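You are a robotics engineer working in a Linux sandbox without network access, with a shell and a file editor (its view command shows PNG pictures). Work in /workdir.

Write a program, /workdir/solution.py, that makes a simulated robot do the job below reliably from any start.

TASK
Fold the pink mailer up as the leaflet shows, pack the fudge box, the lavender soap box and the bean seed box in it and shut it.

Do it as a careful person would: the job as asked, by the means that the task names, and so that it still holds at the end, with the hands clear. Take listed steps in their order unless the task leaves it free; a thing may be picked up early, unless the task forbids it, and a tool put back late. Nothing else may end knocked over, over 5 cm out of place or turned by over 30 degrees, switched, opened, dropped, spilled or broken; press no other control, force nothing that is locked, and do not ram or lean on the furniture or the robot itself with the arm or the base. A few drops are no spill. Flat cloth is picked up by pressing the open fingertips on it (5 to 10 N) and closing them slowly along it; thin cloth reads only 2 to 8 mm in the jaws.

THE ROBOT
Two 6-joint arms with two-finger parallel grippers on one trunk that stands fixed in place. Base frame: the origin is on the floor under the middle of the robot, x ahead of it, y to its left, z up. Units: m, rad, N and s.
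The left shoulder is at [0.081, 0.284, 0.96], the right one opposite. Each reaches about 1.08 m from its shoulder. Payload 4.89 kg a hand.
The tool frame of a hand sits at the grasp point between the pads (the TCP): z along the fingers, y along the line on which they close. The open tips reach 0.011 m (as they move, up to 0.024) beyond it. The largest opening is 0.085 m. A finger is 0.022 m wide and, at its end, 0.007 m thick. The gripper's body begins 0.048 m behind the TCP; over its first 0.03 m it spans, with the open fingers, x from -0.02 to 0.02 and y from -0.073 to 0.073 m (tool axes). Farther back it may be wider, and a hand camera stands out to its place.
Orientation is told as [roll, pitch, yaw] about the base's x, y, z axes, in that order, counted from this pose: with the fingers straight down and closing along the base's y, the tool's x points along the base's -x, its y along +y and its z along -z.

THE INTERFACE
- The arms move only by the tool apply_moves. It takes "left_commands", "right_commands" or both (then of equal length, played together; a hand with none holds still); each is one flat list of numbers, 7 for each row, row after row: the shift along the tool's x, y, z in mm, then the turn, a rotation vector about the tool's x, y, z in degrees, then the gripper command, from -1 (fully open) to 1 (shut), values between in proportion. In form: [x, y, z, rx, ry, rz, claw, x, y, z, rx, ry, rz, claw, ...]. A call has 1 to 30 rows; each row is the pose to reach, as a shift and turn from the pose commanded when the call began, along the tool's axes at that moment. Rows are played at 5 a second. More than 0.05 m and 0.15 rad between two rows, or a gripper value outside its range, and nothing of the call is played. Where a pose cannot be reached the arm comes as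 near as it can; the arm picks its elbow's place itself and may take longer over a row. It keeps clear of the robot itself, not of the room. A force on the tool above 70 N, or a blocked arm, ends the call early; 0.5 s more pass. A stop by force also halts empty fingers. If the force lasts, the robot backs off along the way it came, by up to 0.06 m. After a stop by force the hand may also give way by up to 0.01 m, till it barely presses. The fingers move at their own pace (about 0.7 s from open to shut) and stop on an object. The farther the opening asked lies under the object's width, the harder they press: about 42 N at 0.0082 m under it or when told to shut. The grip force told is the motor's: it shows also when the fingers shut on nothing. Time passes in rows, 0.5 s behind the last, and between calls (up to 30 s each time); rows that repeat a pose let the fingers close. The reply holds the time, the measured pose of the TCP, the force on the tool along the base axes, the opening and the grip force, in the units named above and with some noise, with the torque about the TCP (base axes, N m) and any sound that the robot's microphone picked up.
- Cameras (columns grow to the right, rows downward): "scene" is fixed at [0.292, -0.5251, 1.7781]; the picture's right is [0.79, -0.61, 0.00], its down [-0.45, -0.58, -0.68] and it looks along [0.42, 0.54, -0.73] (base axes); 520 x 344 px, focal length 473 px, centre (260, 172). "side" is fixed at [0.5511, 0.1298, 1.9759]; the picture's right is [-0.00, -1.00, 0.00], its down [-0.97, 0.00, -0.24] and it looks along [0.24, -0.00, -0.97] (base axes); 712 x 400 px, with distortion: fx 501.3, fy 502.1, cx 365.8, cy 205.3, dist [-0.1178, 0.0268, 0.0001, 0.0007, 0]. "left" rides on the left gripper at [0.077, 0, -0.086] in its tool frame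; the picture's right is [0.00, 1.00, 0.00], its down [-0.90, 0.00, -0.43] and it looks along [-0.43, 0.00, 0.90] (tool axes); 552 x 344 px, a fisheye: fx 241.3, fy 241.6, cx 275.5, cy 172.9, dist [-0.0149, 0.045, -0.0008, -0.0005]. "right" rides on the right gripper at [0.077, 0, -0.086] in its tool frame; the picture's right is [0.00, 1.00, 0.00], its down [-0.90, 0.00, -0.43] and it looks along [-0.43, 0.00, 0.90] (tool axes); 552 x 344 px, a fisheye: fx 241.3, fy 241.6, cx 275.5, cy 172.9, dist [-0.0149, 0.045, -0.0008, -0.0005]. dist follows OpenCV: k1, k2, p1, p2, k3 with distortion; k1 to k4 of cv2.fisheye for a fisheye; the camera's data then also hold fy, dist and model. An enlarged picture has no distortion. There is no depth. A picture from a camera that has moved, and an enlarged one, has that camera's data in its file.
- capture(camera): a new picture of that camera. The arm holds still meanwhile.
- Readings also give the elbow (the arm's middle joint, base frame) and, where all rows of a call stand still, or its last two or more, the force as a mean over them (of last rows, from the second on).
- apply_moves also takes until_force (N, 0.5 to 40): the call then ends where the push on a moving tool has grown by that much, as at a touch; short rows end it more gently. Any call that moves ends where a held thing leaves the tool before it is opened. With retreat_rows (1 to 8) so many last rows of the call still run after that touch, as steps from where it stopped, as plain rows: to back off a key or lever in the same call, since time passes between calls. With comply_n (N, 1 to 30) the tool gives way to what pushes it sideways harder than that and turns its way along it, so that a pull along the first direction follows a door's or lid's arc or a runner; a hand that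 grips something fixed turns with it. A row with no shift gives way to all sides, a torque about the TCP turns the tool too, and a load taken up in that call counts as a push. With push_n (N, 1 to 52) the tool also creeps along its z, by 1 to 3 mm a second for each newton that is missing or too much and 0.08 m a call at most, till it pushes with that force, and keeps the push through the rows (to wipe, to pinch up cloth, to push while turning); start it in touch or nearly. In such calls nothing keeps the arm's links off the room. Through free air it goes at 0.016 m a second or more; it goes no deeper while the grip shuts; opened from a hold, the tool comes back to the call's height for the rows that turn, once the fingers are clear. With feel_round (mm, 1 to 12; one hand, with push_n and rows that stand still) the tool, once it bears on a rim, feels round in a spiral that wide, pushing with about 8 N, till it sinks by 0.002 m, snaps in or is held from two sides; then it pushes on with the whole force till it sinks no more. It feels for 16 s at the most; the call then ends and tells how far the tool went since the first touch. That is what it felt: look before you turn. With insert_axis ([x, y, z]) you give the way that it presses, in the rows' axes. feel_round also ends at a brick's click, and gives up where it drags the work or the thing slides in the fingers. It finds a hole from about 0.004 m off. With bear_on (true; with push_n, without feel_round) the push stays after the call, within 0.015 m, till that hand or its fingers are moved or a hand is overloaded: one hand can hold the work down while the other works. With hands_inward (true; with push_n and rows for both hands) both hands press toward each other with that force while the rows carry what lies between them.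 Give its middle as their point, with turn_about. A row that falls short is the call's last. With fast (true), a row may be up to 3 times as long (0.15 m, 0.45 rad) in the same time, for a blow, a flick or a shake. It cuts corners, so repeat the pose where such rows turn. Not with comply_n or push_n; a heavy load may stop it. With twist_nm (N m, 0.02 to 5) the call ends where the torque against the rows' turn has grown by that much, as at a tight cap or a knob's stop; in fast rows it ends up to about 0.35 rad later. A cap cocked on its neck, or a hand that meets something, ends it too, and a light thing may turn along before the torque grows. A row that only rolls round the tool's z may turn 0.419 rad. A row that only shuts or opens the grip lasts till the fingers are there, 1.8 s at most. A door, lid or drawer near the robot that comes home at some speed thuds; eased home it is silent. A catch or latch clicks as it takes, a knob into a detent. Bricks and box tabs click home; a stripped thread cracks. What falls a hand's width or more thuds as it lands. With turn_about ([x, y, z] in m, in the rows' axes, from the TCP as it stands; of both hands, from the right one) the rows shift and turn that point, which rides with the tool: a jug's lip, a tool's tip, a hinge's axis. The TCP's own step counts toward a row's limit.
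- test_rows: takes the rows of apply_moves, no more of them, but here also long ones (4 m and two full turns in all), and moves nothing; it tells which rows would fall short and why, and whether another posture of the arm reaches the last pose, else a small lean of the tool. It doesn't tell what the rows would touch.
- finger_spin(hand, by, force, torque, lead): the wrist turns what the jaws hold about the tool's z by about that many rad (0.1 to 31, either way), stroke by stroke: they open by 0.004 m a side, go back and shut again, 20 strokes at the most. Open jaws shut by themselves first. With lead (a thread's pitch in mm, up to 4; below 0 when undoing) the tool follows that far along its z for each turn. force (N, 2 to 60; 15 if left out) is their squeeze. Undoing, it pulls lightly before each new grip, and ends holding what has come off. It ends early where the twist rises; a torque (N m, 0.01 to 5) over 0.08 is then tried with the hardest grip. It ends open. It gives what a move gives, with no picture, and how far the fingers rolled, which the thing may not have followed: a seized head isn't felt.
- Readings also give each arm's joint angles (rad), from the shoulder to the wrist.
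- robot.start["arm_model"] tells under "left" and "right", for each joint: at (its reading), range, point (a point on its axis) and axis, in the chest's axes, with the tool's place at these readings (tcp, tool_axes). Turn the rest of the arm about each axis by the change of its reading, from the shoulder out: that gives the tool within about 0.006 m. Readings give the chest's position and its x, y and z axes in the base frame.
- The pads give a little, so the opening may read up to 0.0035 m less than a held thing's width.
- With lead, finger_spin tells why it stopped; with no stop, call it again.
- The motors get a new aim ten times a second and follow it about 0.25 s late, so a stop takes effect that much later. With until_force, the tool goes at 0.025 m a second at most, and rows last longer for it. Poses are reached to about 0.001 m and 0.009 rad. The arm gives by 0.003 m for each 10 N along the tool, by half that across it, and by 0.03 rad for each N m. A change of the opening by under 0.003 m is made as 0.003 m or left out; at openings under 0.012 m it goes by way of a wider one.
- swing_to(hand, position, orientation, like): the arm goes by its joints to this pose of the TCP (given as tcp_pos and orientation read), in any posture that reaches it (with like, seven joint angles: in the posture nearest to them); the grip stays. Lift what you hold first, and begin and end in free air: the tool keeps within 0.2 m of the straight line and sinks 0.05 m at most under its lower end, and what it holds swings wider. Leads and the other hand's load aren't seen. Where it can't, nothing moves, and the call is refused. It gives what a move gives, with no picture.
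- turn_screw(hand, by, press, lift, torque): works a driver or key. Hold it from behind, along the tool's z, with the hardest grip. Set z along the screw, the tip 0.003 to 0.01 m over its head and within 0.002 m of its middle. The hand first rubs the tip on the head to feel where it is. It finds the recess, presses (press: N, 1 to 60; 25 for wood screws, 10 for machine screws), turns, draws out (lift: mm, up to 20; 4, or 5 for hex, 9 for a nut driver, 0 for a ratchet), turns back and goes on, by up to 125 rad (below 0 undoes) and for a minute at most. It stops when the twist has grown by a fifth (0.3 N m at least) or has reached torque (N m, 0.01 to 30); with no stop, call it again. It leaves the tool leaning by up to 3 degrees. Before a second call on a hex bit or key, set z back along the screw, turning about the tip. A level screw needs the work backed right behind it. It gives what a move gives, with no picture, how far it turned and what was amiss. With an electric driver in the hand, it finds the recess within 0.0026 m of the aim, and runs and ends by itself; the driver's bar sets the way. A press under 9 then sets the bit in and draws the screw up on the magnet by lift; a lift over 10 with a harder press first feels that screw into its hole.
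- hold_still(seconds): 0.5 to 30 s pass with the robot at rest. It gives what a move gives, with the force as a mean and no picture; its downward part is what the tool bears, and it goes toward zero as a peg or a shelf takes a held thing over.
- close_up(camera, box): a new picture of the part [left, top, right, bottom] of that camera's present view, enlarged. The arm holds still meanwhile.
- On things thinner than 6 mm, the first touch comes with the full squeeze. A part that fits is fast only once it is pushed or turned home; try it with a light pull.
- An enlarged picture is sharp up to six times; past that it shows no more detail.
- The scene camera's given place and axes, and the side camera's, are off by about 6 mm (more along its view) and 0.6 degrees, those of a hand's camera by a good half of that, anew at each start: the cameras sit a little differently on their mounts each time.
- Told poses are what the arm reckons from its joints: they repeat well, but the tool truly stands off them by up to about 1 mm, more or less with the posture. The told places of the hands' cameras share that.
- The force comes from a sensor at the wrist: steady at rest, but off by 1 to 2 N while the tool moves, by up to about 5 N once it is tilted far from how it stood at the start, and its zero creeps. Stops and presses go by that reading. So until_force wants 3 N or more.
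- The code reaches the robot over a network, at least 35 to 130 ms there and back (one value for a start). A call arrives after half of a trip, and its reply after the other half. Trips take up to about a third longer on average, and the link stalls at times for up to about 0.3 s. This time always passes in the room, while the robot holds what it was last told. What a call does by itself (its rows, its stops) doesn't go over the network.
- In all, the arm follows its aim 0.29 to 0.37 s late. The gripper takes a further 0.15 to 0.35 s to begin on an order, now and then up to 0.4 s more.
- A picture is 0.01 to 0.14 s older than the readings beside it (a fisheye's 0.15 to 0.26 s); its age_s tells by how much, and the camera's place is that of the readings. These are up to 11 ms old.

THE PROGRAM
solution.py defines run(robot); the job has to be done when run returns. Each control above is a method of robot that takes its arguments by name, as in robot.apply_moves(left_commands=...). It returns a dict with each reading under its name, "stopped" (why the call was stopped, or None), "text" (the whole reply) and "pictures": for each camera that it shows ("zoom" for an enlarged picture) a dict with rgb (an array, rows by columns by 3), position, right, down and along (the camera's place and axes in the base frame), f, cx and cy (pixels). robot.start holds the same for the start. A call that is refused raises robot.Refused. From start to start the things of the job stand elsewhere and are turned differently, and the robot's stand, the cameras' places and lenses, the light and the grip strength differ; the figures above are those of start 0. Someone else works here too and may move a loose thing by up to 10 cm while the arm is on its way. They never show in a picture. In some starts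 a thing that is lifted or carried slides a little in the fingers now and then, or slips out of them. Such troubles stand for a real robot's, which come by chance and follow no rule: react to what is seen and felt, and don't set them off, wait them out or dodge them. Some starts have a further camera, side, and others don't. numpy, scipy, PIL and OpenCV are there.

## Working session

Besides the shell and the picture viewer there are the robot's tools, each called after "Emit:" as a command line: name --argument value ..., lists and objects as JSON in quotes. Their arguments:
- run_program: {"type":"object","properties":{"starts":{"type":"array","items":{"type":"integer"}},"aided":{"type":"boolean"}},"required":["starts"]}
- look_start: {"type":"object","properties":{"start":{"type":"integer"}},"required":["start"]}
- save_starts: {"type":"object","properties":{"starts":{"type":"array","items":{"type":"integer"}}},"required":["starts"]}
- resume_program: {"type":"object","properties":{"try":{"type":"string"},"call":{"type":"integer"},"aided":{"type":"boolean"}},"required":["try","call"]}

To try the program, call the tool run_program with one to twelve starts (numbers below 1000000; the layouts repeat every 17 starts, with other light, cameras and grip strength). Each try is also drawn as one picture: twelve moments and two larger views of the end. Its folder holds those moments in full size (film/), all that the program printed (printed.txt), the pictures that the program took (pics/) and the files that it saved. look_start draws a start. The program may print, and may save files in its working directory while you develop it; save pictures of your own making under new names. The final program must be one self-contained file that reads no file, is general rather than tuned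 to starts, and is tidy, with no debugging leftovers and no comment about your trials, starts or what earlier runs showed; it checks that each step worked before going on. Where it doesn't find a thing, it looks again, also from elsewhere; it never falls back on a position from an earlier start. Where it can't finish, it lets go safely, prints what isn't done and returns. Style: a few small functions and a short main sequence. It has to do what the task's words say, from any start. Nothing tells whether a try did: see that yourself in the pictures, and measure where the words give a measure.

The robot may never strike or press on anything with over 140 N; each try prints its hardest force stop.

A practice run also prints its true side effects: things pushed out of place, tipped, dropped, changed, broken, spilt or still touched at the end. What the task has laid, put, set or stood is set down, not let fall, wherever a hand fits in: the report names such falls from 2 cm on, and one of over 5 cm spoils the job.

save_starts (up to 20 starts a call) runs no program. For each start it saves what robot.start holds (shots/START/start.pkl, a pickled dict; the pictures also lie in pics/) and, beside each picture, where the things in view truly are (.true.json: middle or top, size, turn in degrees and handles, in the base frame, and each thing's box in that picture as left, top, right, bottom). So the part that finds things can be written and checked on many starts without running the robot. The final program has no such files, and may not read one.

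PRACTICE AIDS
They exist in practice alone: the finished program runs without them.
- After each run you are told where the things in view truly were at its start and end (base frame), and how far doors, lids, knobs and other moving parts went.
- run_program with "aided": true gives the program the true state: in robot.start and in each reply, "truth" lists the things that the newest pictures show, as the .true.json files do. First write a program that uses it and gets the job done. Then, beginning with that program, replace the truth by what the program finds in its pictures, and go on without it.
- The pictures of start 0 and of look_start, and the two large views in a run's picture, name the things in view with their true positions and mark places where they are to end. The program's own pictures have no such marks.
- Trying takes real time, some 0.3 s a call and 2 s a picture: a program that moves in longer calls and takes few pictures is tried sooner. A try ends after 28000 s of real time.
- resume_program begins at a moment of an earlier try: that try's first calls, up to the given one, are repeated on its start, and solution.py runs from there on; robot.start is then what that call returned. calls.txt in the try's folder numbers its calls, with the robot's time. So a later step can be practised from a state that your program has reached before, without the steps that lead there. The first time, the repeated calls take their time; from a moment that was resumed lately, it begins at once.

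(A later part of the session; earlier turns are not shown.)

```bash
cd /workdir; cat dev/p1.py dev/p4.py
```

```text
"""Folds the pink mailer, packs the three small boxes in it and shuts it.

Lengths are mm and angles degrees. U points to the robot's right, V away from it and Z up from the
table top. A place is (u, v, turn). The mailer's own frame sits in the middle of its base, with V
toward the lid. A side is +1 for right and -1 for left, for the hands and the mailer alike.
"""
import re
from collections import namedtuple
from itertools import combinations

import cv2
import numpy as np
from scipy.optimize import least_squares
from scipy.spatial.distance import cdist
from scipy.spatial.transform import Rotation

U, V, Z = np.eye(3)
HAND = {1: "right", -1: "left"}
TO_BASE = np.column_stack([-V, U, Z])
ORIGIN = np.zeros(3)
FULL_GAP = 85
CARD = 1.4          # half the card's thickness

Pose = namedtuple("Pose", "tip axes gap", defaults=[0])     # middle of the fingertips, tool axes, opening


class Unfinished(Exception):
    """A step did not work and cannot be put right."""


def require(condition, trouble):
    if not condition:
        raise Unfinished(trouble)


# ---------------------------------------------------------------- geometry

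def unit(vector):
    return np.asarray(vector, float) / np.linalg.norm(vector)


def sincos(angle):
    return np.sin(np.radians(angle)), np.cos(np.radians(angle))


def wrap(angle, period=360):
    return (angle + period / 2) % period - period / 2


def yaw(angle):
    s, c = sincos(angle)
    return np.array([[c, -s, 0], [s, c, 0], [0, 0, 1]])


def placed(place, points):
    """Points of a thing's own frame, in the table's frame."""
    return np.asarray(points, float) @ yaw(place[2]).T + [place[0], place[1], 0]


def tool_axes(along, camera):
    z = unit(along)
    x = unit(camera - z * (camera @ z))
    return np.column_stack([x, np.cross(z, x), z])


def lean(angle, toward, camera):
    """Tool axes of a hand that points down with its body leaning toward a direction."""
    s, c = sincos(angle)
    return tool_axes(-s * unit(toward) - c * Z, camera)


def overhang(gap):
    """How far the fingertips stand beyond the TCP at an opening."""
    return np.sqrt(57.5 ** 2 - (gap / 2 - 5.7) ** 2) - 33


UPRIGHT = tool_axes(-Z, -V)


# ---------------------------------------------------------------- the robot

class Rig:
    """The two hands, moved by poses of their fingertips, and what is known of the table."""

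    def __init__(self, robot):
        self.robot, self.reading = robot, robot.start
        self.floor = np.array([0.0, 0.0, 740.0])    # the table frame's origin; its height gets measured
        self.edge = None                            # v of the table's front edge
        self.box = None                             # place of the mailer
        self.items = {}                             # places of the small boxes, by name
        self.mount = {side: np.zeros(6) for side in HAND}
        self.aim = {side: self.measured(side) for side in HAND}
        self.heard = ""

    def measured(self, side):
        """The TCP, tool axes and opening that the hand reads, in the base frame."""
        name = HAND[side]
        axes = Rotation.from_euler("xyz", self.reading[name + "_orientation"]).as_matrix() * [-1, 1, -1]
        return np.array(self.reading[name + "_tcp_pos"]) * 1000, axes, min(self.opening(side), FULL_GAP)

    def opening(self, side):
        return self.reading[HAND[side] + "_opening"] * 1000

    def force(self, side):
        return np.array(self.reading[HAND[side] + "_contact_force"]) @ TO_BASE

    def pose(self, side, frame=ORIGIN, measured=False):
        """The pose that the hand was last told, or the one it reads, in a frame."""
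        tcp, axes, gap = self.measured(side) if measured else self.aim[side]
        turn = TO_BASE @ yaw(frame[2])
        tip = tcp + axes[:, 2] * overhang(gap) - self.floor - TO_BASE @ placed(frame, ORIGIN)
        return Pose(tip @ turn, turn.T @ axes, gap)

    def rows(self, side, way, frame, step, turn):
        """Base-frame rows through the poses of a way, at most step and turn apart."""
        rows = [self.aim[side]]
        for tip, axes, gap in way:
            axes = TO_BASE @ yaw(frame[2]) @ axes
            tcp = self.floor + TO_BASE @ placed(frame, tip) - axes[:, 2] * overhang(gap)
            tcp0, axes0, gap0 = rows[-1]
            spin = Rotation.from_matrix(axes0.T @ axes).as_rotvec()
            count = np.ceil(max(np.linalg.norm(tcp - tcp0) / step, np.degrees(np.linalg.norm(spin)) / turn, 1) - 1e-6)
            rows += [(tcp0 + (tcp - tcp0) * k, axes0 @ Rotation.from_rotvec(spin * k).as_matrix(), gap0 + (gap - gap0) * k)
                     for k in np.arange(1, count + 1) / count]
        return rows[1:]

    def commands(self, side, rows):
        tcp0, axes0, _ = self.aim[side]
        return [float(number) for tcp, axes, gap in rows for number in
                (*(tcp - tcp0) @ axes0, *Rotation.from_matrix(axes0.T @ axes).as_rotvec(degrees=True),
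                 np.clip(1 - 2 * gap / FULL_GAP, -1, 1))]

    def call(self, control, **arguments):
        self.reading = getattr(self.robot, control)(**arguments)
        self.heard += " ".join(re.findall(r"heard:.*", self.reading["text"]))
        return self.reading["stopped"]

    def play(self, plan, options):
        """Plays up to 30 rows for each hand; gives why the call stopped and how many rows it got through."""
        before = dict(self.aim)
        stop = self.call("apply_moves", **{HAND[s] + "_commands": self.commands(s, plan[s]) for s in plan}, **options)
        row = re.search(r"row (\d+)", stop or "")
        for side, rows in plan.items():
            done = int(row.group(1)) if row else 1 if stop else len(rows)
            tcp, axes, _ = self.measured(side)
            if not stop:
                self.aim[side] = rows[-1]
                if np.linalg.norm(tcp - rows[-1][0]) > 9 + 0.6 * np.linalg.norm(self.force(side)):
                    self.aim[side] = (tcp, axes, rows[-1][2])
                    raise Unfinished(f"the {HAND[side]} hand cannot reach where it has to go")
                continue
            if "row's line" in stop:
                start, end = ([before[side]] + rows)[done - 1][0], rows[done - 1][0]
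                along = end - start
                tcp, axes = start + along * ((tcp - start) @ along) / max(along @ along, 1e-9), rows[done - 1][1]
            self.aim[side] = (tcp, axes, rows[done - 1][2])
        return stop, done

    def move(self, ways, frame=None, step=40, turn=8, carrying=False, **options):
        """Takes the hands along their ways, by default in the mailer's frame. Tells whether they
        got to the end: a touch that was asked for ends the move early, as does losing a carried thing."""
        frame = self.box if frame is None else frame
        for side, (tcp, axes, gap) in self.aim.items():
            if np.linalg.norm(self.force(side)) < 2.5 and np.linalg.norm(self.measured(side)[0] - tcp) > 1.8:
                self.aim[side] = (self.measured(side)[0], axes, gap)
        plan = {side: self.rows(side, way, frame, step, turn) for side, way in ways.items()}
        left = max(map(len, plan.values()))
        plan = {side: rows + rows[-1:] * (left - len(rows)) for side, rows in plan.items()}
        while left:
            stop, done = self.play({side: rows[-left:][:30] for side, rows in plan.items()}, options)
            if stop and "left the tool" not in stop and "until_force" not in options:
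                raise Unfinished(f"a hand met something ({stop})")
            if stop and (carrying or "left the tool" not in stop):
                return False
            left -= done - 1 if stop else done
        return True

    def go(self, side, way, **options):
        return self.move({side: way}, **options)

    def wait(self, seconds):
        self.call("hold_still", seconds=seconds)

    def rise(self, sides, height):
        """Lifts the hands that are lower to a height; far out, they come nearer on the way."""
        ways = {}
        for side in sides:
            (u, v, z), axes, gap = self.pose(side)
            if z < height - 1:
                ways[side] = [Pose([u, v, min(height, z + 60)], axes, gap), Pose([u, min(v, 1000 - height), height], axes, gap)]
        if ways:
            self.move(ways, ORIGIN)


# ---------------------------------------------------------------- folding the tray

FINGERS = np.array([(x * a, y * b, -z) for z in np.arange(0, 70, 1.5) for a in HAND for b in HAND for x, y in
                    ([(11, 6.5), (8, np.interp(z, [0, 5.7], [6.5, 13.5]))] if z < 39 else
                     [(19.5, 13.5), (13.5, np.interp(z, [39, 47, 88], [13.5, 29, 63]))])])     # the shut fingers, from their tip
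STOOPED = lean(12, -V, -V)


def swing(start, toward, angle):
    """The direction of a panel that has turned by an angle, and the direction in which it goes on turning."""
    s, c = sincos(angle)
    return c * start + s * toward, c * toward - s * start


def against(axes, point, along, push, margin, length):
    """The pose in which a length of the shut fingers lies against a panel at a point, a margin short of its end."""
    fingers = FINGERS[FINGERS[:, 2] > -length] @ axes.T
    return Pose(point - push * (CARD + (fingers[fingers @ along < margin] @ push).max()), axes)


def squared(axes):
    """The same direction of the fingers, rolled so that the pads' width lies across U."""
    x = np.cross(U, axes[:, 2])
    return tool_axes(axes[:, 2], x * np.sign(x @ axes[:, 0]))


def stand_by(rig, *sides):
    """Lifts the hands off the mailer and takes them aside."""
    rig.rise(sides, 115)
    rig.move({s: [Pose([s * 230, -30, 170], UPRIGHT)] for s in sides})


def hold_down(rig, side, u, v, gap, axes=STOOPED):
    rig.go(side, [Pose([u, v - 15, 110], axes, gap), Pose([u, v, 12], axes, gap)])
    rig.go(side, [Pose([u, v, -10], axes, gap)], step=6)


def fold(rig, side, panel, stroke, dwell, back, step=8):
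    """Bends a panel, holds it till the crease takes and lets it spring back. Its push on the fingers shows that it went along."""
    rig.go(side, stroke, step=step)
    rig.wait(dwell)
    pushed = rig.force(side)
    rig.go(side, back, step=20)
    rig.wait(0.5)
    require(np.linalg.norm(pushed - rig.force(side)) > 0.7, f"the {panel} did not fold")


def raise_back_wall(rig):
    """Tips the blank over the table's edge to get a finger under the lid, then folds the back wall far over."""
    low, flat = lean(60, -V, -Z), lean(50, U, Z)
    behind = squared(lean(45, 1.2 * V + U, Z)) @ yaw(135)

    def hold(v, z):
        return Pose([0, v, z] - 11 * low[:, 0], low, FULL_GAP)

    def under_lid(angle):
        along, push = swing(V, Z, angle)
        return Pose([62, 54, CARD] + 195 * along - push * (CARD + 11 * along[2] + max(25 * push[2], -8 * push[2])), flat)

    def on_wall(angle):
        along, push = swing(V, Z, angle)
        return against(behind, [15, 54, CARD] + np.interp(angle, [100, 152], [58, 50]) * along, along, push, 0, 20)

    rig.move({-1: [hold(-100, 120), hold(-100, 12)], 1: [Pose([150, 250, z], flat) for z in (120, 12)]})
    rig.go(-1, [hold(-100, -12)], step=5)
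    rig.go(1, [Pose([62, 250, 12], flat)], step=25)
    rig.go(-1, [hold(-100, 10), hold(-60, 25), hold(-12, 25)], step=12)
    rig.go(-1, [hold(-12, -11)], step=6)
    fold(rig, 1, "back wall", map(under_lid, range(15, 136, 10)), 3, map(under_lid, [*range(125, 70, -10), 60]), step=18)
    rig.go(1, [Pose([170, 170, 150], flat), Pose([170, 120, 60], behind), Pose([40, 115, 45], behind), on_wall(55)])
    fold(rig, 1, "back wall", map(on_wall, (70, 85, 100, 115, 130, 135, 140, 146, 152)), 12, map(on_wall, (135, 120, 105, 90, 70)))
    rig.move({-1: [hold(-12, 15), hold(-60, 120)], 1: [Pose([180, 105, 60], behind)]})
    stand_by(rig, *HAND)


def raise_front_wall(rig):
    axes = squared(lean(50, U - V, -Z))

    def on_wall(angle):
        along, push = swing(-V, Z, angle)
        return against(axes, [25, -54, CARD] + 53 * along, along, push, 9.3, 60)

    rig.go(1, [Pose(tip, axes) for tip in ([90, -135, 60], [40, -130, 10], [30, -128, -22])])
    hold_down(rig, -1, 0, 28, FULL_GAP)
    fold(rig, 1, "front wall", map(on_wall, (-8, 10, 30, 50, 70, 90, 110, 130, 135, 140, 146, 152)), 12,
         [*map(on_wall, (130, 110, 90, 70)), Pose([150, -130, 90], axes)])
    stand_by(rig, *HAND)


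def fold_ears(rig, side):
    """Folds in the ears of the back wall and the front wall on one side."""
    def on_ear(end, angle, radius):
        up, inward = swing(end * V, Z, 85)
        along, push = swing(side * U, inward, angle)
        axes = lean(52, side * U - V * np.interp(angle, [60, 150], [0, 0.5]) * (end > 0), -V)
        s, c = np.abs(sincos(angle))
        return Pose([94.8 * side, 54 * end, CARD] + 13 * up + radius * along - push * (CARD + 11 * c + 5 * s), axes)

    hold_down(rig, -side, -28 * side, 5, 70)
    outside = lean(52, side * U, -V)
    for end in (1, -1):
        rig.go(side, [Pose([168 * side, 88 * end, 80], outside), on_ear(end, -30, 42)])
        fold(rig, side, f"{HAND[side]} ear", [on_ear(end, a, max(38, 41 - a / 23)) for a in (*range(0, 141, 20), 155)], 3,
             [on_ear(end, a, r) for a, r in ((135, 39), (115, 40), (95, 41), (65, 42))], step=10)
        rig.go(side, [Pose([170 * side, 0, 80], outside)])
    stand_by(rig, *HAND)


def straighten_walls(rig):
    """Pushes the back and front walls upright again after the ears have been folded."""
    def go(*tips, step=40):
        rig.go(1, [Pose(tip, lean(35, U, -V)) for tip in tips], step=step)

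    hold_down(rig, -1, -28, 5, 70)
    go([190, 60, 150], [190, 130, 205], [60, 130, 205], [60, 90, 205])
    go([60, 36, 205], step=15)
    go([60, 90, 205], [190, 100, 205], [190, -90, 100], [80, -90, 48])
    go([80, -61, 48], step=8)
    go([80, -80, 48], [150, -95, 80], step=20)
    stand_by(rig, *HAND)


def raise_side(rig, side):
    """Lifts a side flap where it hangs over the table's edge, then stands it up from outside."""
    hinge, front = np.array([98.3 * side, 0, CARD]), lean(50, -V, -Z)
    clear = rig.edge - placed(rig.box, [203 * side, 0, 0])[1] - 9

    def under(angle):
        along, push = swing(side * U, Z, angle)
        return against(front, hinge + clear * V + 105 * along, -V, push, 51 + clear, 70)

    def beside(angle, tilt):
        along, push = swing(side * U, Z, angle)
        return against(lean(tilt, side * U + V / 4, -V), hinge + 112 * along, along, push, 17.5, 39)

    rig.go(side, [*[Pose([203 * side, v, z], front) for v, z in ((-100, 90), (-75, -5), (-65, -30))], under(-4)])
    fold(rig, side, f"{HAND[side]} side wall", map(under, (0, 10, 25, 40, 55, 70, 85)), 0.5,
         [*map(under, (65, 45, 25)), Pose([240 * side, -90, 60], front)], step=12)
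    rig.go(side, [Pose([255 * side, 0, 60], UPRIGHT), beside(28, 50)._replace(tip=[245 * side, 0, 45]), beside(28, 50)])
    rig.go(side, [beside(*pair) for pair in ((45, 47), (55, 42), (65, 33), (78, 18), (90, 0))], step=15)


def roll_side(rig, side):
    """Rolls the inner wall over the ears, pinches both walls and pulls down till the tabs click. Keeps hold."""
    def rolling(angle, gap):
        along, push = swing(Z, -side * U, angle)
        point = [98.3 * side, 0, 64.3] + 7 * swing(Z, -side * U, angle / 2)[0] + 45 * along - CARD * push
        finger = np.interp(angle, [25, 35, 90, 100], [13.5, 6.5, 6.5, 0])
        return Pose(point + side * (gap / 2 + finger) * U - np.interp(angle, [25, 35], [6, 0]) * Z, UPRIGHT, gap)

    def astride(z, gap):
        return Pose([side * min(100.3 - gap / 2, 94.8), 0, z], UPRIGHT, gap)

    rig.go(side, [rolling(*pair) for pair in ((10, 0), (25, 0), (40, 0), (55, 25), (70, 50), (85, 60))], step=8)
    rig.go(side, [rolling(*pair) for pair in ((100, 56), (115, 49), (130, 42))], step=5)
    rig.heard = ""
    rig.go(side, [astride(*pair) for pair in ((28, 38), (18, 35), (9, 31))], step=4)
    rig.go(side, [astride(*pair) for pair in ((9, 26), (9, 22), (10, 18), (11, 14), (12, 10), (12, 6), (12, 6), (12, 6))])
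    for z in (4, -1, -6, -10):
        if rig.heard.count("click") < 2:
            rig.go(side, [astride(z, 6)], step=2.5)
    rig.go(side, [astride(rig.pose(side, rig.box, measured=True).tip[2] - 2, 6)], step=4)
    require(rig.heard.count("click") >= 2, f"the {HAND[side]} tabs did not lock")


def set_back(rig):
    """Takes the tray by its side walls from the edge onto the table."""
    held = {s: rig.pose(s, rig.box) for s in HAND}
    shifts = (6 * Z, 6 * Z + SET_BACK * V, 2 * Z + SET_BACK * V)
    rig.move({s: [held[s]._replace(tip=held[s].tip + shift) for shift in shifts] for s in HAND}, step=12)
    rig.move({s: [rig.pose(s, rig.box)._replace(gap=21)] * 3 for s in HAND})
    rig.box = np.r_[placed(rig.box, SET_BACK * V)[:2], rig.box[2]]
    stand_by(rig, *HAND)


def fold_tray(rig):
    raise_back_wall(rig)
    raise_front_wall(rig)
    find_mailer(rig, FLAPS)
    fold_ears(rig, -1)
    fold_ears(rig, 1)
    straighten_walls(rig)
    find_mailer(rig, FLAPS)
    hold_down(rig, -1, -100, -8, 70, UPRIGHT)
    raise_side(rig, 1)
    roll_side(rig, 1)
    stand_by(rig, -1)
    raise_side(rig, -1)
    roll_side(rig, -1)
    set_back(rig)
```

```bash
cd /workdir; cat dev/p2.py dev/p2b.py dev/p2c.py
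```

```text
# ---------------------------------------------------------------- seeing

Colour = namedtuple("Colour", "mixes step cap")         # mixes of red, green and blue that all rise at its edge, and by how much
Shape = namedtuple("Shape", "colour points normals")    # points on a thing's top rim and the way they face
PINK = Colour([(1.25, -1.5, 1.25)], 7, 200)
YELLOW = Colour([(1, 0, -1), (-1, 2.5, -1.5)], 25, 90)
PURPLE = Colour([(0, -1, 1), (-1.5, -0.5, 2)], 14, 45)
GREEN = Colour([(-1, 1, 0), (0, 1, -1)], 10, 35)


def shape(colour, *lines, spacing=6):
    """A shape from (height, corners) lines that run anticlockwise round a thing."""
    points, normals = [], []
    for height, corners in lines:
        corners = np.array([(u, v, height) for u, v in corners], float)
        for a, b in zip(corners, corners[1:]):
            count = int(np.linalg.norm(b - a) / spacing)
            points += [a + (b - a) * (k + 0.5) / count for k in range(count)]
            normals += [unit(np.cross(b - a, Z))] * count
    return Shape(colour, np.array(points), np.array(normals))


def on_side(side, corners):
    return corners if side > 0 else [(-u, v) for u, v in corners[::-1]]


class View:
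    """A picture of a hand's fisheye camera."""

    def __init__(self, rig, side, picture):
        self.rig, self.side, self.picture = rig, side, picture
        self.axes = TO_BASE.T @ np.column_stack([picture["right"], picture["down"], picture["along"]])
        row, column = np.indices(picture["rgb"].shape[:2]) - np.reshape([picture["cy"], picture["cx"]], (2, 1, 1))
        clear = (row < 12 + 0.62 * np.maximum(0, abs(column) - 25)) & (np.hypot(row, column) < 1.08 * picture["f"])
        rgb = cv2.GaussianBlur(np.float32(picture["rgb"]) + 1, (0, 0), 0.6)
        cast = rgb[clear] / rgb[clear][:, 1:2]
        greyest = np.argsort(np.ptp(cast, axis=1))[:len(cast) // 2]
        self.rgb = np.where(clear[..., None], rgb / np.median(cast[greyest], axis=0), np.float32("nan"))

    def eye(self):
        return (np.array(self.picture["position"]) * 1000 - self.rig.floor) @ TO_BASE

    def pixels(self, points):
        camera, mount = self.picture, self.rig.mount[self.side]
        ray = (points - self.eye()) @ self.axes @ Rotation.from_rotvec(mount[3:], degrees=True).as_matrix() + mount[:3]
        radius = np.hypot(ray[..., 0], ray[..., 1]) + 1e-9
        angle = np.minimum(np.arctan2(radius, ray[..., 2]), 1.5)
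        bent = angle * np.polyval([*camera["dist"][::-1], 1], angle ** 2)
        return ray[..., :2] * (bent / radius)[..., None] * [camera["f"], camera["fy"]] + [camera["cx"], camera["cy"]]

    def read(self, colour, pixels):
        """A colour's mixes at a grid of pixels; NaN outside the picture and behind the fingers."""
        rgb = cv2.remap(self.rgb, np.float32(pixels), None, cv2.INTER_LINEAR, borderValue=(np.nan,) * 3)
        return np.moveaxis(rgb @ np.float32(colour.mixes).T, -1, 0)


def contrast(views, colour, points):
    """For a grid of points: in how many views each lies just inside an edge of a colour."""
    total = 0
    for view in views:
        seen = view.read(colour, view.pixels(points)).min(axis=0)
        around = cv2.blur(np.nan_to_num(seen), (25, 25)) / (cv2.blur(np.float32(np.isfinite(seen)), (25, 25)) + 1e-6)
        total = total + np.nan_to_num(np.clip((seen - np.maximum(around, 0)) / colour.step - 0.3, 0, 1))
    return total


def search(views, thing, turns, area, cell=3):
    """The place within an area (least and greatest u and v) where a shape matches the views best."""
    size = int(np.linalg.norm(thing.points[:, :2], axis=1).max() / cell) + 4
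    us, vs = [np.arange(low - size * cell, high + size * cell + 1, cell) for low, high in zip(*area)]
    levels = {z: (thing.points[:, 2] == z) | (z == 0) for z in {0, *thing.points[:, 2]}}
    maps = {z: contrast(views, thing.colour, np.dstack(np.broadcast_arrays(us[None], vs[:, None], z))) for z in levels}
    best = []
    for angle in turns:
        score = 0
        for z, chosen in levels.items():
            stencil = np.zeros((2 * size + 1,) * 2, "f4")
            for offset in (-8, -4, 4, 8):
                cells = np.rint(placed((0, 0, angle), (thing.points + offset * thing.normals)[chosen]) / cell).astype(int)
                np.add.at(stencil, (cells[:, 1] + size, cells[:, 0] + size), -np.sign(offset))
            score = score + cv2.matchTemplate(maps[z], stencil, cv2.TM_CCORR)
        _, top, _, (column, row) = cv2.minMaxLoc(score)
        best.append((top, us[column + size], vs[row + size], angle))
    return np.array(max(best)[1:], float)


def rim_in_view(view, thing, place, span):
    """Finds a shape's outline within span pixels of where it should be. Gives the points that were found,
    their directions in the picture, how far along these they lie, and how many points were in sight."""
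    outward = thing.normals @ yaw(place[2]).T
    facing = np.sum(outward * (view.eye() - placed(place, thing.points)), axis=1) > 0
    points = thing.points.copy()
    points[facing, 2] = CARD
    pixels = view.pixels(placed(place, points))
    along = view.pixels(placed(place, points) + np.cross(Z, outward)) - pixels
    across = along[:, ::-1] * [-1, 1] / np.linalg.norm(along, axis=1)[:, None]
    profile = view.read(thing.colour, pixels[:, None] + np.linspace(span, -span, 24)[:, None] * across[:, None])
    profile = np.min(profile - profile[..., :3].max(axis=2, keepdims=True), axis=0)
    rise = np.minimum(np.maximum.accumulate(profile, axis=1), thing.colour.cap)
    filled = np.clip(rise / (rise[:, -1:] + 1e-6) * 2 - 0.5, 0, 1)
    found = (rise[:, -1] > thing.colour.step) & (np.sum((filled > 0) & (filled < 1), axis=1) * span / 12 < 3)
    target = np.sum(pixels * across, axis=1) + span * (2 * filled.mean(axis=1) - 1)
    return points[found], across[found], target[found], np.isfinite(rise[:, -1]).sum()


def misfit(views, rims, place):
    return np.concatenate([np.sum(view.pixels(placed(place, points)) * across, axis=1) - target
                           for view, (points, across, target, _) in zip(views, rims)])


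def agreement(views, thing, place, span=4, slack=1.6):
    """The share of a shape's outline in sight that is seen within slack pixels of where it should be."""
    rims = [rim_in_view(view, thing, place, span) for view in views]
    return np.sum(abs(misfit(views, rims, place)) < slack) / max(sum(rim[3] for rim in rims), 0.6 * len(thing.points))


def refine(rig, views, thing, place, calibrate=False):
    """Fits a shape's place, and if asked the cameras' mounts too, to its outline in the views."""
    def residuals(values):
        if calibrate:
            rig.mount = {1: values[4:10], -1: values[10:]}
        prior = np.r_[0.02, 0.02, 0.02, 3, np.tile([0.4] * 3 + [4] * 3, 2)][:len(values)] * (values - first)
        return np.r_[prior, misfit(views, rims, values) + values[3]]

    first = values = np.r_[place, np.zeros(13 if calibrate else 1)]
    for span in (9, 6, 4, 3.5):
        rims = [rim_in_view(view, thing, values, span) for view in views]
        values = least_squares(residuals, values, loss="cauchy", f_scale=span / 5).x
    return np.array([*values[:2], wrap(values[2])])


# ---------------------------------------------------------------- the things

FRONT = [(12, -116.3), (94.7, -116.3), (94.7, -114.3), (119.7, -112), (143.7, -98.3), (143.7, -60.5)]
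FLAP = [(146, -55), (161, -55), (161, -51), (168.2, -51), (227.8, -48.2), (228.5, 0), (227.8, 48.2), (168.2, 51), (161, 51), (161, 55), (146, 55)]
BACK = [(143.7, 60.5), (143.7, 98.3), (119.7, 112), (108, 113)]
LID = [(108, 127.7), (114.3, 132.3), (139.7, 163), (139.7, 194.7), (87.2, 213.3)]
TUCK = [(82, 224), (82, 255), (76, 270), (60, 277), (0, 277)]
BLANK = shape(PINK, *[(2 * CARD, on_side(s, line)) for s in HAND for line in (FRONT, FLAP, BACK, LID, TUCK)])
FLAPS = shape(PINK, *[(2 * CARD, on_side(s, FLAP)) for s in HAND], spacing=3)
TRAY = shape(PINK, (66, [(-99.7, 50), (-99.7, -53)]), (64, [(-94, -55.4), (94, -55.4)]), (66, [(99.7, -53), (99.7, 50)]), spacing=3)

Item = namedtuple("Item", "name length width shape")
ITEM_HEIGHT = 18
ITEMS = [Item(name, 2 * a, 2 * b, shape(colour, (ITEM_HEIGHT, [(-b, -a), (b, -a), (b, a), (-b, a), (-b, -a)]), spacing=3))
         for name, colour, a, b in (("fudge box", YELLOW, 30, 17), ("lavender soap box", PURPLE, 28, 17), ("bean seed box", GREEN, 26, 16))]


# ---------------------------------------------------------------- finding things

TABLE = ((-600, 540), (600, 1120))      # where things are looked for
SURVEY = [(170, 800, 18, 0, 560), (70, 780, 20, 65, 520), (170, 760, 12, -15, 400), (360, 820, 18, 15, 440)]    # u, v, tilt, roll, distance
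SEEN = 0.55                             # share of an outline that has to be found


def gaze(point, axes, distance):
    """The pose from which a hand's camera sees a point well clear of the shut fingers."""
    return Pose(point - axes @ [77 - 0.17 * distance, 0, distance - 112], axes)


def look(rig, poses, frame):
    rig.move({side: [pose] for side, pose in poses.items()}, frame)
    rig.wait(0.5)
    return [View(rig, side, rig.robot.capture(camera=HAND[side])["pictures"][HAND[side]]) for side in poses]


def look_from(rig, u, v, tilt, roll, distance, frame=ORIGIN, sides=HAND):
    """Pictures of (u, v) with the right hand and of its mirror image with the left."""
    return look(rig, {s: gaze(np.array([s * u, v, 0]), yaw(s * roll) @ lean(tilt, -V, -V), distance) for s in sides}, frame)


def spot(rig, views, thing, turns, area):
    """The place of a shape in the views, or None."""
    place = refine(rig, views, thing, search(views, thing, turns, area))
    return place if agreement(views, thing, place) > SEEN else None


def survey(rig, thing, name, turns, views=()):
    """Finds a shape anywhere on the table, looking from one place after another."""
    place = spot(rig, views, thing, turns, TABLE) if views else None
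    for stand in SURVEY:
        if place is None:
            rig.rise(HAND, 260)
            place = spot(rig, look_from(rig, *stand), thing, turns, TABLE)
    if place is None:
        raise Unfinished(f"the {name} is not to be seen")
    return place


def find_everything(rig):
    """Finds the blank and the small boxes, and sets the cameras' mounts right by the blank's outline."""
    rig.rise(HAND, 260)
    views = [view for stand in SURVEY[2::-1] for view in look_from(rig, *stand)]
    rig.box = refine(rig, views, BLANK, survey(rig, BLANK, "mailer", range(0, 360, 4), views[-2:]), calibrate=True)
    rig.items = {item.name: survey(rig, item.shape, item.name, range(0, 180, 10), views[-2:]) for item in ITEMS}


def find_mailer(rig, thing):
    """Measures the mailer's place from both sides, where it was last known to be or wherever it is now."""
    for _ in range(3):
        rig.rise(HAND, 200)
        views = look_from(rig, 140, 10, 12, 30, 380, (*rig.box[:2], 0))
        found = spot(rig, views, thing, rig.box[2] + np.arange(-8, 9, 2), (rig.box[:2] - 20, rig.box[:2] + 20))
        rig.box = survey(rig, thing, "mailer", range(0, 360, 4)) if found is None else found
        if found is not None:
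            return views
    raise Unfinished("the mailer is not to be seen from close by")


def find_item(rig, item):
    """Takes a close look at a small box where it was last seen, or wherever it is now; gives the hand that looked."""
    for _ in range(3):
        place = rig.items[item.name]
        side = 1 if place[0] > rig.box[0] else -1
        rig.rise([side], 110)
        views = look(rig, {side: gaze(ITEM_HEIGHT * Z, lean(22, -V, -V), 230)}, (*place[:2], 0))
        found = spot(rig, views, item.shape, range(0, 180, 10), (place[:2] - 45, place[:2] + 45))
        rig.items[item.name] = survey(rig, item.shape, item.name, range(0, 180, 10)) if found is None else found
        if found is not None:
            return side
    raise Unfinished(f"the {item.name} is not to be seen from close by")
```

```bash
cd /workdir; cat dev/p3.py dev/p5.py; cat dev/dbg.py dev/all dev/res
```

```text
# ---------------------------------------------------------------- the table and the small boxes

SHOULDER = np.array([420, 60])          # the right arm's upright axis
REACH = 905                             # how far from it the wrist may go
SIDE_SPOTS = np.array([(u, v) for u in range(280, 461, 20) for v in range(690, 931, 20)])

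Grip = namedtuple("Grip", "side frame tilt width")      # the jaws close along the frame's U


def in_reach(side, point):
    return np.linalg.norm(point[:2] - SHOULDER * [side, 1]) < REACH


def room(spots, points):
    return cdist(np.atleast_2d(spots)[:, :2], np.array(points)[:, :2]).min(axis=1)


def rims(rig, but=None):
    """Points on the outlines of the small boxes."""
    return np.vstack([placed(rig.items[item.name], item.shape.points) for item in ITEMS if item is not but])


def feel(rig, side, start, end, frame=ORIGIN):
    """Feels along a line with the shut fingers; gives where their tip met something, or None."""
    start = np.array(start, float)
    rig.go(side, [Pose(start + 70 * Z, UPRIGHT), Pose(start, UPRIGHT)], frame=frame)
    missed = rig.go(side, [Pose(end, UPRIGHT)], frame=frame, step=4, until_force=4)
    tip = rig.pose(side, frame, measured=True).tip
    rig.go(side, [Pose(start, UPRIGHT), Pose(start + 110 * Z, UPRIGHT)], frame=frame)
    return None if missed else tip


def feel_table(rig):
    """Measures the height of the table top and the place of its front edge, away from all things."""
    things = np.vstack([placed(rig.box, BLANK.points), rig.box, rims(rig)])
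    tops = []
    for side in HAND:
        spots = SIDE_SPOTS * [side, 1]
        u, v = spots[np.argmax(room(spots, things) - 0.2 * spots[:, 1])]
        tops.append(feel(rig, side, (u, v, 30), (u, v, -40)))
    u = max(range(-440, -200, 40), key=lambda u: room((u, 560), things))
    edge = feel(rig, -1, (u, 500, -12), (u, 690, -12))
    require(all(tip is not None for tip in (*tops, edge)), "the table was not felt")
    rig.floor[2] += np.mean(tops, axis=0)[2] + 0.3
    rig.edge = edge[1] + 11


def choose_grip(rig, side, item):
    """The grip on a small box that has room for the fingers and leans least; across its width if that will do."""
    place = rig.items[item.name]
    bearing = np.degrees(np.arctan2(side * SHOULDER[0] - place[0], place[1] - SHOULDER[1]))
    grips = []
    for quarter, width in enumerate((item.width, item.length)):
        frame = (*place[:2], bearing + wrap(place[2] + 90 * quarter - bearing, 180))
        cramped = room(placed(frame, np.outer([-1, 1], U) * (width / 2 + 12)), rims(rig, item)).min() < 13
        grips += [((cramped, tilt + quarter), Grip(side, frame, tilt, width)) for tilt in range(0, 40, 4)
                  if in_reach(side, placed(frame, -260 * sincos(tilt)[0] * V))]
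    require(grips, f"the {item.name} is out of reach")
    return min(grips)[1]


def holding(grip, place, height, gap):
    """The pose, in the table's frame, of a grip on a small box whose bottom is at a height."""
    axes = yaw(place[2]) @ lean(grip.tilt, -V, -V)
    return Pose(placed(place, (height + 6 + 8 * sincos(grip.tilt)[0]) * Z), axes, grip.width + gap)


def carry(rig, grip, route, height, bottom):
    """Takes a small box up to a height, through the places of a route, and sets it down at the last.
    Tells whether it got there in the fingers."""
    def go(place, z, gap, rows=1, **options):
        return rig.go(grip.side, [holding(grip, place, z, gap)] * rows, frame=ORIGIN, **options)

    def held():
        return abs(rig.opening(grip.side) - grip.width + 1.5) < 4.5

    go(grip.frame, 70, 14)
    go(grip.frame, 22, 14)
    done = go(grip.frame, 0, 14, step=6, until_force=7) and go(grip.frame, 0, -10, rows=5) and held()
    if done:
        way = [holding(grip, place, height, -10) for place in (grip.frame, *route)]
        done = rig.go(grip.side, way, frame=ORIGIN, step=25, turn=6, carrying=True) and held()
        if done:
            go(route[-1], bottom, -10, step=6, until_force=6)
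        rig.go(grip.side, [rig.pose(grip.side)._replace(gap=grip.width + 6)] * 4, frame=ORIGIN)
    rig.rise([grip.side], 110)
    return done


def make_room(rig, item, swept):
    """Moves a small box aside if it lies near the swept points or cannot be taken upright across its width.
    Gives the grip that takes it from where it then lies."""
    for _ in range(5):
        grip = choose_grip(rig, find_item(rig, item), item)
        if grip.tilt == 0 and grip.width == item.width and room(grip.frame, swept) > 100:
            return grip
        spots = np.array([spot for spot in SIDE_SPOTS * [grip.side, 1] if in_reach(grip.side, spot + [0, 30])])
        free = np.minimum(room(spots, swept) - 115, room(spots, rims(rig, item)) - 70)
        goal = (*spots[np.argmax(10 * np.minimum(free, 0) - room(spots, [grip.frame]))], grip.frame[2])
        if carry(rig, grip, [goal], 24, 0):
            rig.items[item.name] = np.array(goal)
    raise Unfinished(f"the {item.name} could not be moved out of the way")


# ---------------------------------------------------------------- bringing the blank to the table's edge

def notch(side, u, v, *normals):
    """A corner cut into the blank's outline: its point and the ways that its two edges face."""
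    return np.array([side * u, v, 0]), np.array([unit([side * a, b, 0]) for a, b in normals])


FRONT_NOTCH, BACK_NOTCH, WING_NOTCH, TUCK_NOTCH = [
    {s: notch(s, *corner) for s in HAND} for corner in
    [(143.7, -55, (1, 0), (0, -1)), (143.7, 55, (1, 0), (0, 1)), (105.1, 121, (0.5, 0.87), (0.77, -0.64)), (86.8, 213.3, (1, 0), (0.33, 0.94))]]
CAGES = [(FRONT_NOTCH[s], far[-s]) for far in (BACK_NOTCH, TUCK_NOTCH) for s in HAND] + [(WING_NOTCH[1], WING_NOTCH[-1])]
MIDDLE = -15        # u of the place where the mailer is folded
OVER_EDGE = 28      # how far behind the table's edge the middle of its base then lies
SET_BACK = 50       # how much further back it is packed
DEPTH = 385         # how far behind the edge the blank may be swung, short of the leaflet


def fingers_in(notches, place, play):
    """Where two upright fingers stand in two notches of the blank, by side."""
    tips = []
    for corner, normals in notches:
        normals = placed((0, 0, place[2]), normals)[:, :2]
        tips.append(placed(place, corner) + [*np.linalg.solve(normals, abs(normals) @ [6.5, 11] + play), -1.2])
    return dict(zip((-1, 1), sorted(tips, key=lambda tip: tip[0])))


def swing_route(rig):
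    """Places that take the blank to the middle of the table and turn it square."""
    def station(turn):
        outline = placed((0, 0, turn), BLANK.points)
        return np.array([MIDDLE + 50 * sincos(turn)[0], rig.edge + DEPTH - outline[:, 1].max(), turn])

    first = station(rig.box[2])
    corner = [rig.box[0], first[1], first[2]]
    turns = np.linspace(first[2], 0, int(abs(first[2]) / 3) + 2)
    return [*np.linspace(rig.box, corner, 5), *np.linspace(corner, first, 5)[1:-1], *map(station, turns)]


def cage_range(rig, notches, route):
    """How many places of a route two fingers in a pair of notches can take the blank through: they have to
    stay apart and in reach, and must not run up against the table's edge."""
    stands = [fingers_in(notches, place, 4) for place in route]
    for count, (last, tips) in enumerate(zip(stands[:1] + stands, stands)):
        if tips[1][0] - tips[-1][0] < 150 or any(
                not in_reach(s, tips[s] - 10 * V) or last[s][1] < rig.edge - 4 < tips[s][1] for s in HAND):
            return count
    return len(route)


def slide(rig, notches, route, play):
    """Sets two fingers down in notches of the blank and takes it along a route between them."""
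    def move(places, play, height=0, **options):
        return rig.move({s: [Pose(fingers_in(notches, place, play)[s] + height * Z, UPRIGHT) for place in places] for s in HAND},
                        ORIGIN, **options)

    move(route[:1], 5, 110)
    move(route[:1], 5, 24)
    if move(route[:1], 5, 4, step=6, until_force=6):
        move(route[:1], 5, step=3)
        move([route[0], *route], play, step=10)
        move(route[-1:], 5)
    rig.rise(HAND, 110)


def bring_to_edge(rig):
    """Turns the blank square and pushes it until its front hangs over the table's edge."""
    goal = np.array([MIDDLE, rig.edge + OVER_EDGE, 0])
    for _ in range(12):
        off = rig.box - goal
        if abs(off[0]) < 30 and abs(off[1]) < 3 and abs(off[2]) < 1:
            return
        if abs(off[0]) < 25 and 0 < off[1] < 120 and abs(off[2]) < 6:
            notches, route, play = (BACK_NOTCH[1], BACK_NOTCH[-1]), [rig.box, goal + off[0] * U], [2, 0]
        else:
            route, play = swing_route(rig), 2.5
            notches = max(CAGES, key=lambda notches: cage_range(rig, notches, route))
            route = route[:cage_range(rig, notches, route)]
            require(route, "the mailer is out of reach")
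        slide(rig, notches, route, np.array(play))
        rig.box = route[-1]
        find_mailer(rig, BLANK)
    raise Unfinished("the mailer could not be brought to the table's edge")


# ---------------------------------------------------------------- the lid

LID_HINGE = np.array([0, 56.3, 64.4])
LID_LENGTH = 104.5


def on_lid(angle, u, radius=LID_LENGTH):
    """A point of the lid when it is swung forward from upright by an angle."""
    return LID_HINGE + u * U + radius * swing(Z, -V, angle)[0]


def fold_wing(rig, side):
    """Rolls a wing of the upright lid forward with one finger and pinches it flat against the lid."""
    axes = lean(55, side * U, -Z)
    finger = FINGERS[FINGERS[:, 2] > -25] @ axes.T
    finger = np.vstack([finger[finger[:, 1] < 0], np.outer([11, -11], axes[:, 0])])

    def rolling(angle, gap):
        along, push = swing(side * U, -V, angle)
        return Pose([86.8 * side, 57.8 + gap / 2, 102] + 32 * along - push * (CARD + (finger @ push).max()), axes, gap)

    hold_down(rig, -side, -12 * side, -8, 62)
    rig.go(side, [Pose([210 * side, 0, 150], axes), Pose([210 * side, 100, 130], axes), rolling(-25, 0)])
    rig.go(side, [rolling(*pair) for pair in ((0, 0), (25, 10), (50, 30), (75, 50), (100, 60))], step=10)
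    pinch = [Pose([62 * side, 55.8, 102], axes, gap) for gap in [14] + [8] * 28]
    fold(rig, side, f"{HAND[side]} wing", [rolling(120, 55), rolling(140, 40), rolling(155, 25), *pinch, rolling(155, 25)], 0.5,
         [rolling(135, 45), rolling(110, 60), rolling(80, 60), Pose([200 * side, 41, 162], axes, 60)], step=6)
    rig.go(-side, [Pose([-12 * side, -8, 12], STOOPED, 62), Pose([-12 * side, -25, 115], STOOPED, 62)])
    stand_by(rig, *HAND)


def hold_rim(rig):
    """Holds the tray down by its left wall, clear of the lid."""
    axes = lean(28, -U, -U)
    rig.go(-1, [Pose([-140, -8, 120], axes, 55), Pose([-100, -8, 75], axes, 55)])
    rig.go(-1, [Pose([-97.5, -8, 54], axes, 55)], step=5)


def free_rim(rig):
    rig.go(-1, [Pose(tip, lean(28, -U, -U), 55) for tip in ([-101, -8, 75], [-170, -8, 130])], step=20)
    stand_by(rig, *HAND)


def fold_tuck(rig):
    """Pinches the tuck from above and turns it forward while the lid leans back."""
    def holding_tuck(angle, tilt, gap=0, radius=26):
        axes = lean(tilt, -V, U)
        return Pose(on_lid(angle, 25) - radius * axes[:, 2], axes, gap)

    hold_rim(rig)
    rig.go(1, [Pose([200, 0, 280], UPRIGHT, 60), holding_tuck(-2, 0, 60, 110), holding_tuck(-2, 0, 60, 30), holding_tuck(-2, 0, 30)])
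    rig.go(1, [holding_tuck(-2, 0)] * 5)
    rig.go(1, [holding_tuck(-2 - 50 * k, 58 * k) for k in np.linspace(0.1, 1, 10)], step=10, turn=5)
    rig.wait(5)
    require(rig.opening(1) > 1.2, "the tuck did not fold")
    rig.go(1, [holding_tuck(-52 + 27 * k, 58 - 22 * k) for k in np.linspace(0.2, 1, 5)], step=10, turn=5)
    rig.go(1, [holding_tuck(-25, 36, 40)] * 3 + [holding_tuck(-25, 36, 40, 90)])
    free_rim(rig)


def fold_lid_flaps(rig):
    find_mailer(rig, TRAY)
    fold_wing(rig, -1)
    fold_wing(rig, 1)
    fold_tuck(rig)


def bring_lid_forward(rig):
    """Pushes the lid over from behind, so that it stays leaning over the tray."""
    axes = lean(20, U, -V)

    def behind(angle):
        return against(axes, on_lid(angle, 15, 90), *swing(Z, -V, angle), 14.5, 30)

    rig.go(1, [Pose([180, 60, 200], axes), Pose([150, 145, 150], axes), behind(-42)])
    fold(rig, 1, "lid", map(behind, range(-35, 71, 15)), 2, [*map(behind, (55, 40, 25)), Pose([15, 40, 190], axes)], step=14)


def close_lid(rig):
    """With one finger on the lid and one on the tuck, bends the tuck under, steers it in and pushes the lid down."""
    def lid_point(angle):
        return on_lid(angle, 15, LID_LENGTH - 45) - CARD * swing(Z, -V, angle)[1]

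    def astride(angle, bend, away=0):
        along, push = swing(Z, -V, angle + bend)
        ends = np.array([lid_point(angle), on_lid(angle, 15) + 36 * along - CARD * push])
        axes = tool_axes(np.cross(ends[0] - ends[1], U), U)
        return Pose(ends.mean(axis=0) - away * axes[:, 2], axes, np.linalg.norm(ends[0] - ends[1]))

    def pushing(angle, tilt, gap):
        return Pose(lid_point(angle) - gap / 2 * swing(V, Z, tilt)[0], lean(tilt, -V, U), gap)

    rig.go(1, [astride(36, 62, 35), astride(36, 62)], step=20)
    rig.go(1, [astride(*pair) for pair in ((42, 75), (47, 98), (50, 119))], step=5, turn=5)
    rig.go(1, [astride(angle, 119) for angle in (55, 60, 64)], step=4)
    rig.go(1, [pushing(*triple) for triple in ((69, 22, 48), (73, 14, 51), (77, 7, 57), (82, 0, 68), (88, -3, 78))], step=3, turn=4)
    rig.go(1, [pushing(92, -3, 78)], step=2)
    rig.go(1, [Pose([15, -30, 95], UPRIGHT, 78), Pose([15, -34, 90], UPRIGHT), Pose([15, -34, 75], UPRIGHT)])
    rig.go(1, [Pose([15, -34, 62], UPRIGHT)], step=3)
    rig.wait(6)
    rig.rise([1], 150)


def shut(rig):
    find_mailer(rig, TRAY)
    hold_rim(rig)
    bring_lid_forward(rig)
    close_lid(rig)
    free_rim(rig)
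    find_mailer(rig, TRAY)


# ---------------------------------------------------------------- packing

def look_inside(rig, side):
    return look(rig, {side: gaze(np.array([0, -10, 0]), lean(4, -V, -V), 340)}, rig.box)


def pack(rig, item, u):
    """Sets a small box down in the tray, lengthwise from front to back."""
    for _ in range(4):
        grip = make_room(rig, item, placed(rig.box, TRAY.points))
        stand_by(rig, -grip.side)
        route = [(*placed(rig.box, point)[:2], rig.box[2]) for point in ([230 * grip.side, -20, 0], [u, -20, 0], [u, -3, 0])]
        if carry(rig, grip, route, 76, 2 * CARD):
            rig.items[item.name] = np.array(route[-1])
            look_inside(rig, grip.side)
            stand_by(rig, grip.side)
            return
    raise Unfinished(f"the {item.name} could not be packed")


def spread(rig, side):
    """Opens the fingers between two packed boxes to make room for the third."""
    rig.go(side, [Pose([0, -20, 115], UPRIGHT), Pose([0, -3, 30], UPRIGHT)])
    rig.go(side, [Pose([0, -3, 7], UPRIGHT)], step=5, until_force=6)
    rig.go(side, [Pose([0, -3, 7], UPRIGHT, gap) for gap in (*range(0, 49, 4), 48, 48, 48, 40, 40)])
    stand_by(rig, side)


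def pack_all(rig):
    find_mailer(rig, TRAY)
    stand_by(rig, *HAND)
    pack(rig, ITEMS[0], -34)
    pack(rig, ITEMS[1], 34)
    spread(rig, 1)
    pack(rig, ITEMS[2], 0)


def clear_table(rig):
    """Moves the small boxes out of the way of the blank and the hands."""
    places = swing_route(rig) + [(MIDDLE, rig.edge + OVER_EDGE + v, 0) for v in (0, SET_BACK)]
    swept = np.vstack([placed(place, BLANK.points[::3]) for place in places])
    for item in ITEMS:
        if room(rig.items[item.name], swept) < 105:
            make_room(rig, item, swept)


STEPS = [("finding the things", find_everything), ("feeling the table", feel_table), ("making room", clear_table),
         ("bringing the mailer to the edge", bring_to_edge), ("folding the tray", fold_tray),
         ("folding the lid's flaps", fold_lid_flaps), ("packing", pack_all), ("shutting the lid", shut)]


def run(robot):
    rig = Rig(robot)
    for number, (_, step) in enumerate(STEPS):
        try:
            step(rig)
        except (Unfinished, robot.Refused) as trouble:
            print(f"Stopped: {trouble}. Not done: {', '.join(name for name, _ in STEPS[number:])}.")
            return


# ======== development only
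import sys, time, json
np.set_printoptions(precision=1, suppress=True, linewidth=250)
LOG = open("log.txt", "w"); TRUE = {}; COUNT = [0]; T0 = time.time(); QUIET = [False]
def log(*a): LOG.write(" ".join(map(str, a)) + "\n"); LOG.flush()
def true_place(name):
    t = TRUE[name]; return np.array([-t["centre"][1] * 1000, t["centre"][0] * 1000, wrap(t["yaw"] + (90 if name == "pink mailer" else 0))])
def learn(r):
    for t in r.get("truth", []): TRUE[t["name"]] = t
def where():
    f = sys._getframe(2); names = []
    while f:
        n = f.f_code.co_name
        if n == "run": break
        if n not in ("call", "play", "move", "go", "wait", "<listcomp>", "<dictcomp>", "<genexpr>", "<lambda>", "wrapped"): names.append(f"{n}:{f.f_lineno}" if not names else n)
        f = f.f_back
    return "<".join(names[:2])
class Counted:
    def __init__(s, robot): s._r = robot; s.start = robot.start; s.Refused = robot.Refused; learn(robot.start)
    def __getattr__(s, n):
        def f(**k):
            r = getattr(s._r, n)(**k); COUNT[0] += 1; learn(r)
            if n == "capture": log(f"#{COUNT[0]} pic {k['camera']} " + json.dumps({m: true_place(m).round(1).tolist() for m in TRUE if m in ("pink mailer", "fudge box", "lavender soap box", "bean seed box")}))
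            return r
        return f
_init, _call = Rig.__init__, Rig.call
def init(s, robot): _init(s, Counted(robot))
def call(s, control, **k):
    stop = _call(s, control, **k); r = s.reading; fr = ORIGIN if s.box is None else s.box
    t = f"#{COUNT[0]} {where()} t={r['time']:.0f}"
    for side in (-1, 1):
        if HAND[side] + "_commands" in k or np.linalg.norm(s.force(side)) > 4:
            t += f" | {HAND[side][0]} {s.pose(side, fr, True).tip} F{s.force(side)}" + (f" op{s.opening(side):.1f}" if s.opening(side) > 0.3 else "")
    if stop: t += " STOP " + stop[11:90]
    t += " ".join([""] + re.findall(r"heard:.*", r["text"]))
    if "pink mailer" in TRUE and s.box is not None:
        t += f" | box{true_place('pink mailer') - s.box} " + " ".join("".join(w[0] for w in x["name"].split()[2:]).upper() + f"={x['now']:.0f}" for x in TRUE.values() if "moves" in x and "mailer" in x["name"] and abs(x["now"]) > 1.5)
    log(t); return stop
Rig.__init__, Rig.call = init, call
_spot = spot
def spot(rig, views, thing, turns, area):
    place = refine(rig, views, thing, search(views, thing, turns, area)); a = agreement(views, thing, place)
    name = ([i.name for i in ITEMS if i.shape is thing] + ["pink mailer"])[0]; e = ""
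    if name in TRUE: e = place - true_place(name); e[2] = wrap(e[2], 360 if name == "pink mailer" else 180)
    log(f"   SEE {where()} {name} {place} agree {a:.2f} err {e}")
    return place if a > SEEN else None
def print(*a):
    log("PRINT", *a); __builtins__["print"](*a) if isinstance(__builtins__, dict) else __builtins__.print(*a)
def _mark(name):
    inner = globals()[name]
    def wrapped(rig, *a, **k):
        if rig.box is not None and rig.edge:
            log("STATE", name, COUNT[0], json.dumps(dict(floor=rig.floor.tolist(), edge=float(rig.edge), box=list(map(float, rig.box)), mount=[rig.mount[s].tolist() for s in HAND], items={n: list(map(float, p)) for n, p in rig.items.items()}, aim=[[np.asarray(x).tolist() for x in rig.aim[s]] for s in HAND])))
        return inner(rig, *a, **k)
    globals()[name] = wrapped
for _n in "make_room slide raise_back_wall raise_front_wall fold_ears straighten_walls find_mailer raise_side roll_side set_back fold_wing fold_tuck pack spread hold_rim close_lid".split():
    if _n in globals(): _mark(_n)
def restore(robot, s):
    rig = Rig(robot); rig.floor = np.array(s["floor"]); rig.edge = s["edge"]; rig.box = np.array(s["box"]); rig.mount = dict(zip(HAND, map(np.array, s["mount"]))); rig.items = {n: np.array(p) for n, p in s["items"].items()}
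    rig.aim = {side: (np.array(a[0]), np.array(a[1]), a[2]) for side, a in zip(HAND, s["aim"])}
    return rig
#!/bin/bash
cd /workdir/dev; ./mk p1.py p2.py p2b.py p2c.py p3.py p4.py p5.py "$@"
#!/usr/bin/env python3
# res <run folder> <call> "<statements>"  -> solution.py that goes on from there
import sys,subprocess
run,call,body=sys.argv[1:4]
L=[l.split(' ',3) for l in open(f'/workdir/runs/{run}/log.txt') if l.startswith('STATE')]
st=[l for l in L if l[2]==call][0][3].strip()
open('/workdir/dev/_res.py','w').write(f'def run(robot):\n    rig = restore(robot, {st}); COUNT[0] = {call}\n    try:\n'+''.join('        '+x+'\n' for x in body.split('\n'))+'    except Unfinished as e: print("STOPPED", e)\n')
subprocess.run(['/workdir/dev/all','dbg.py','_res.py'])
```

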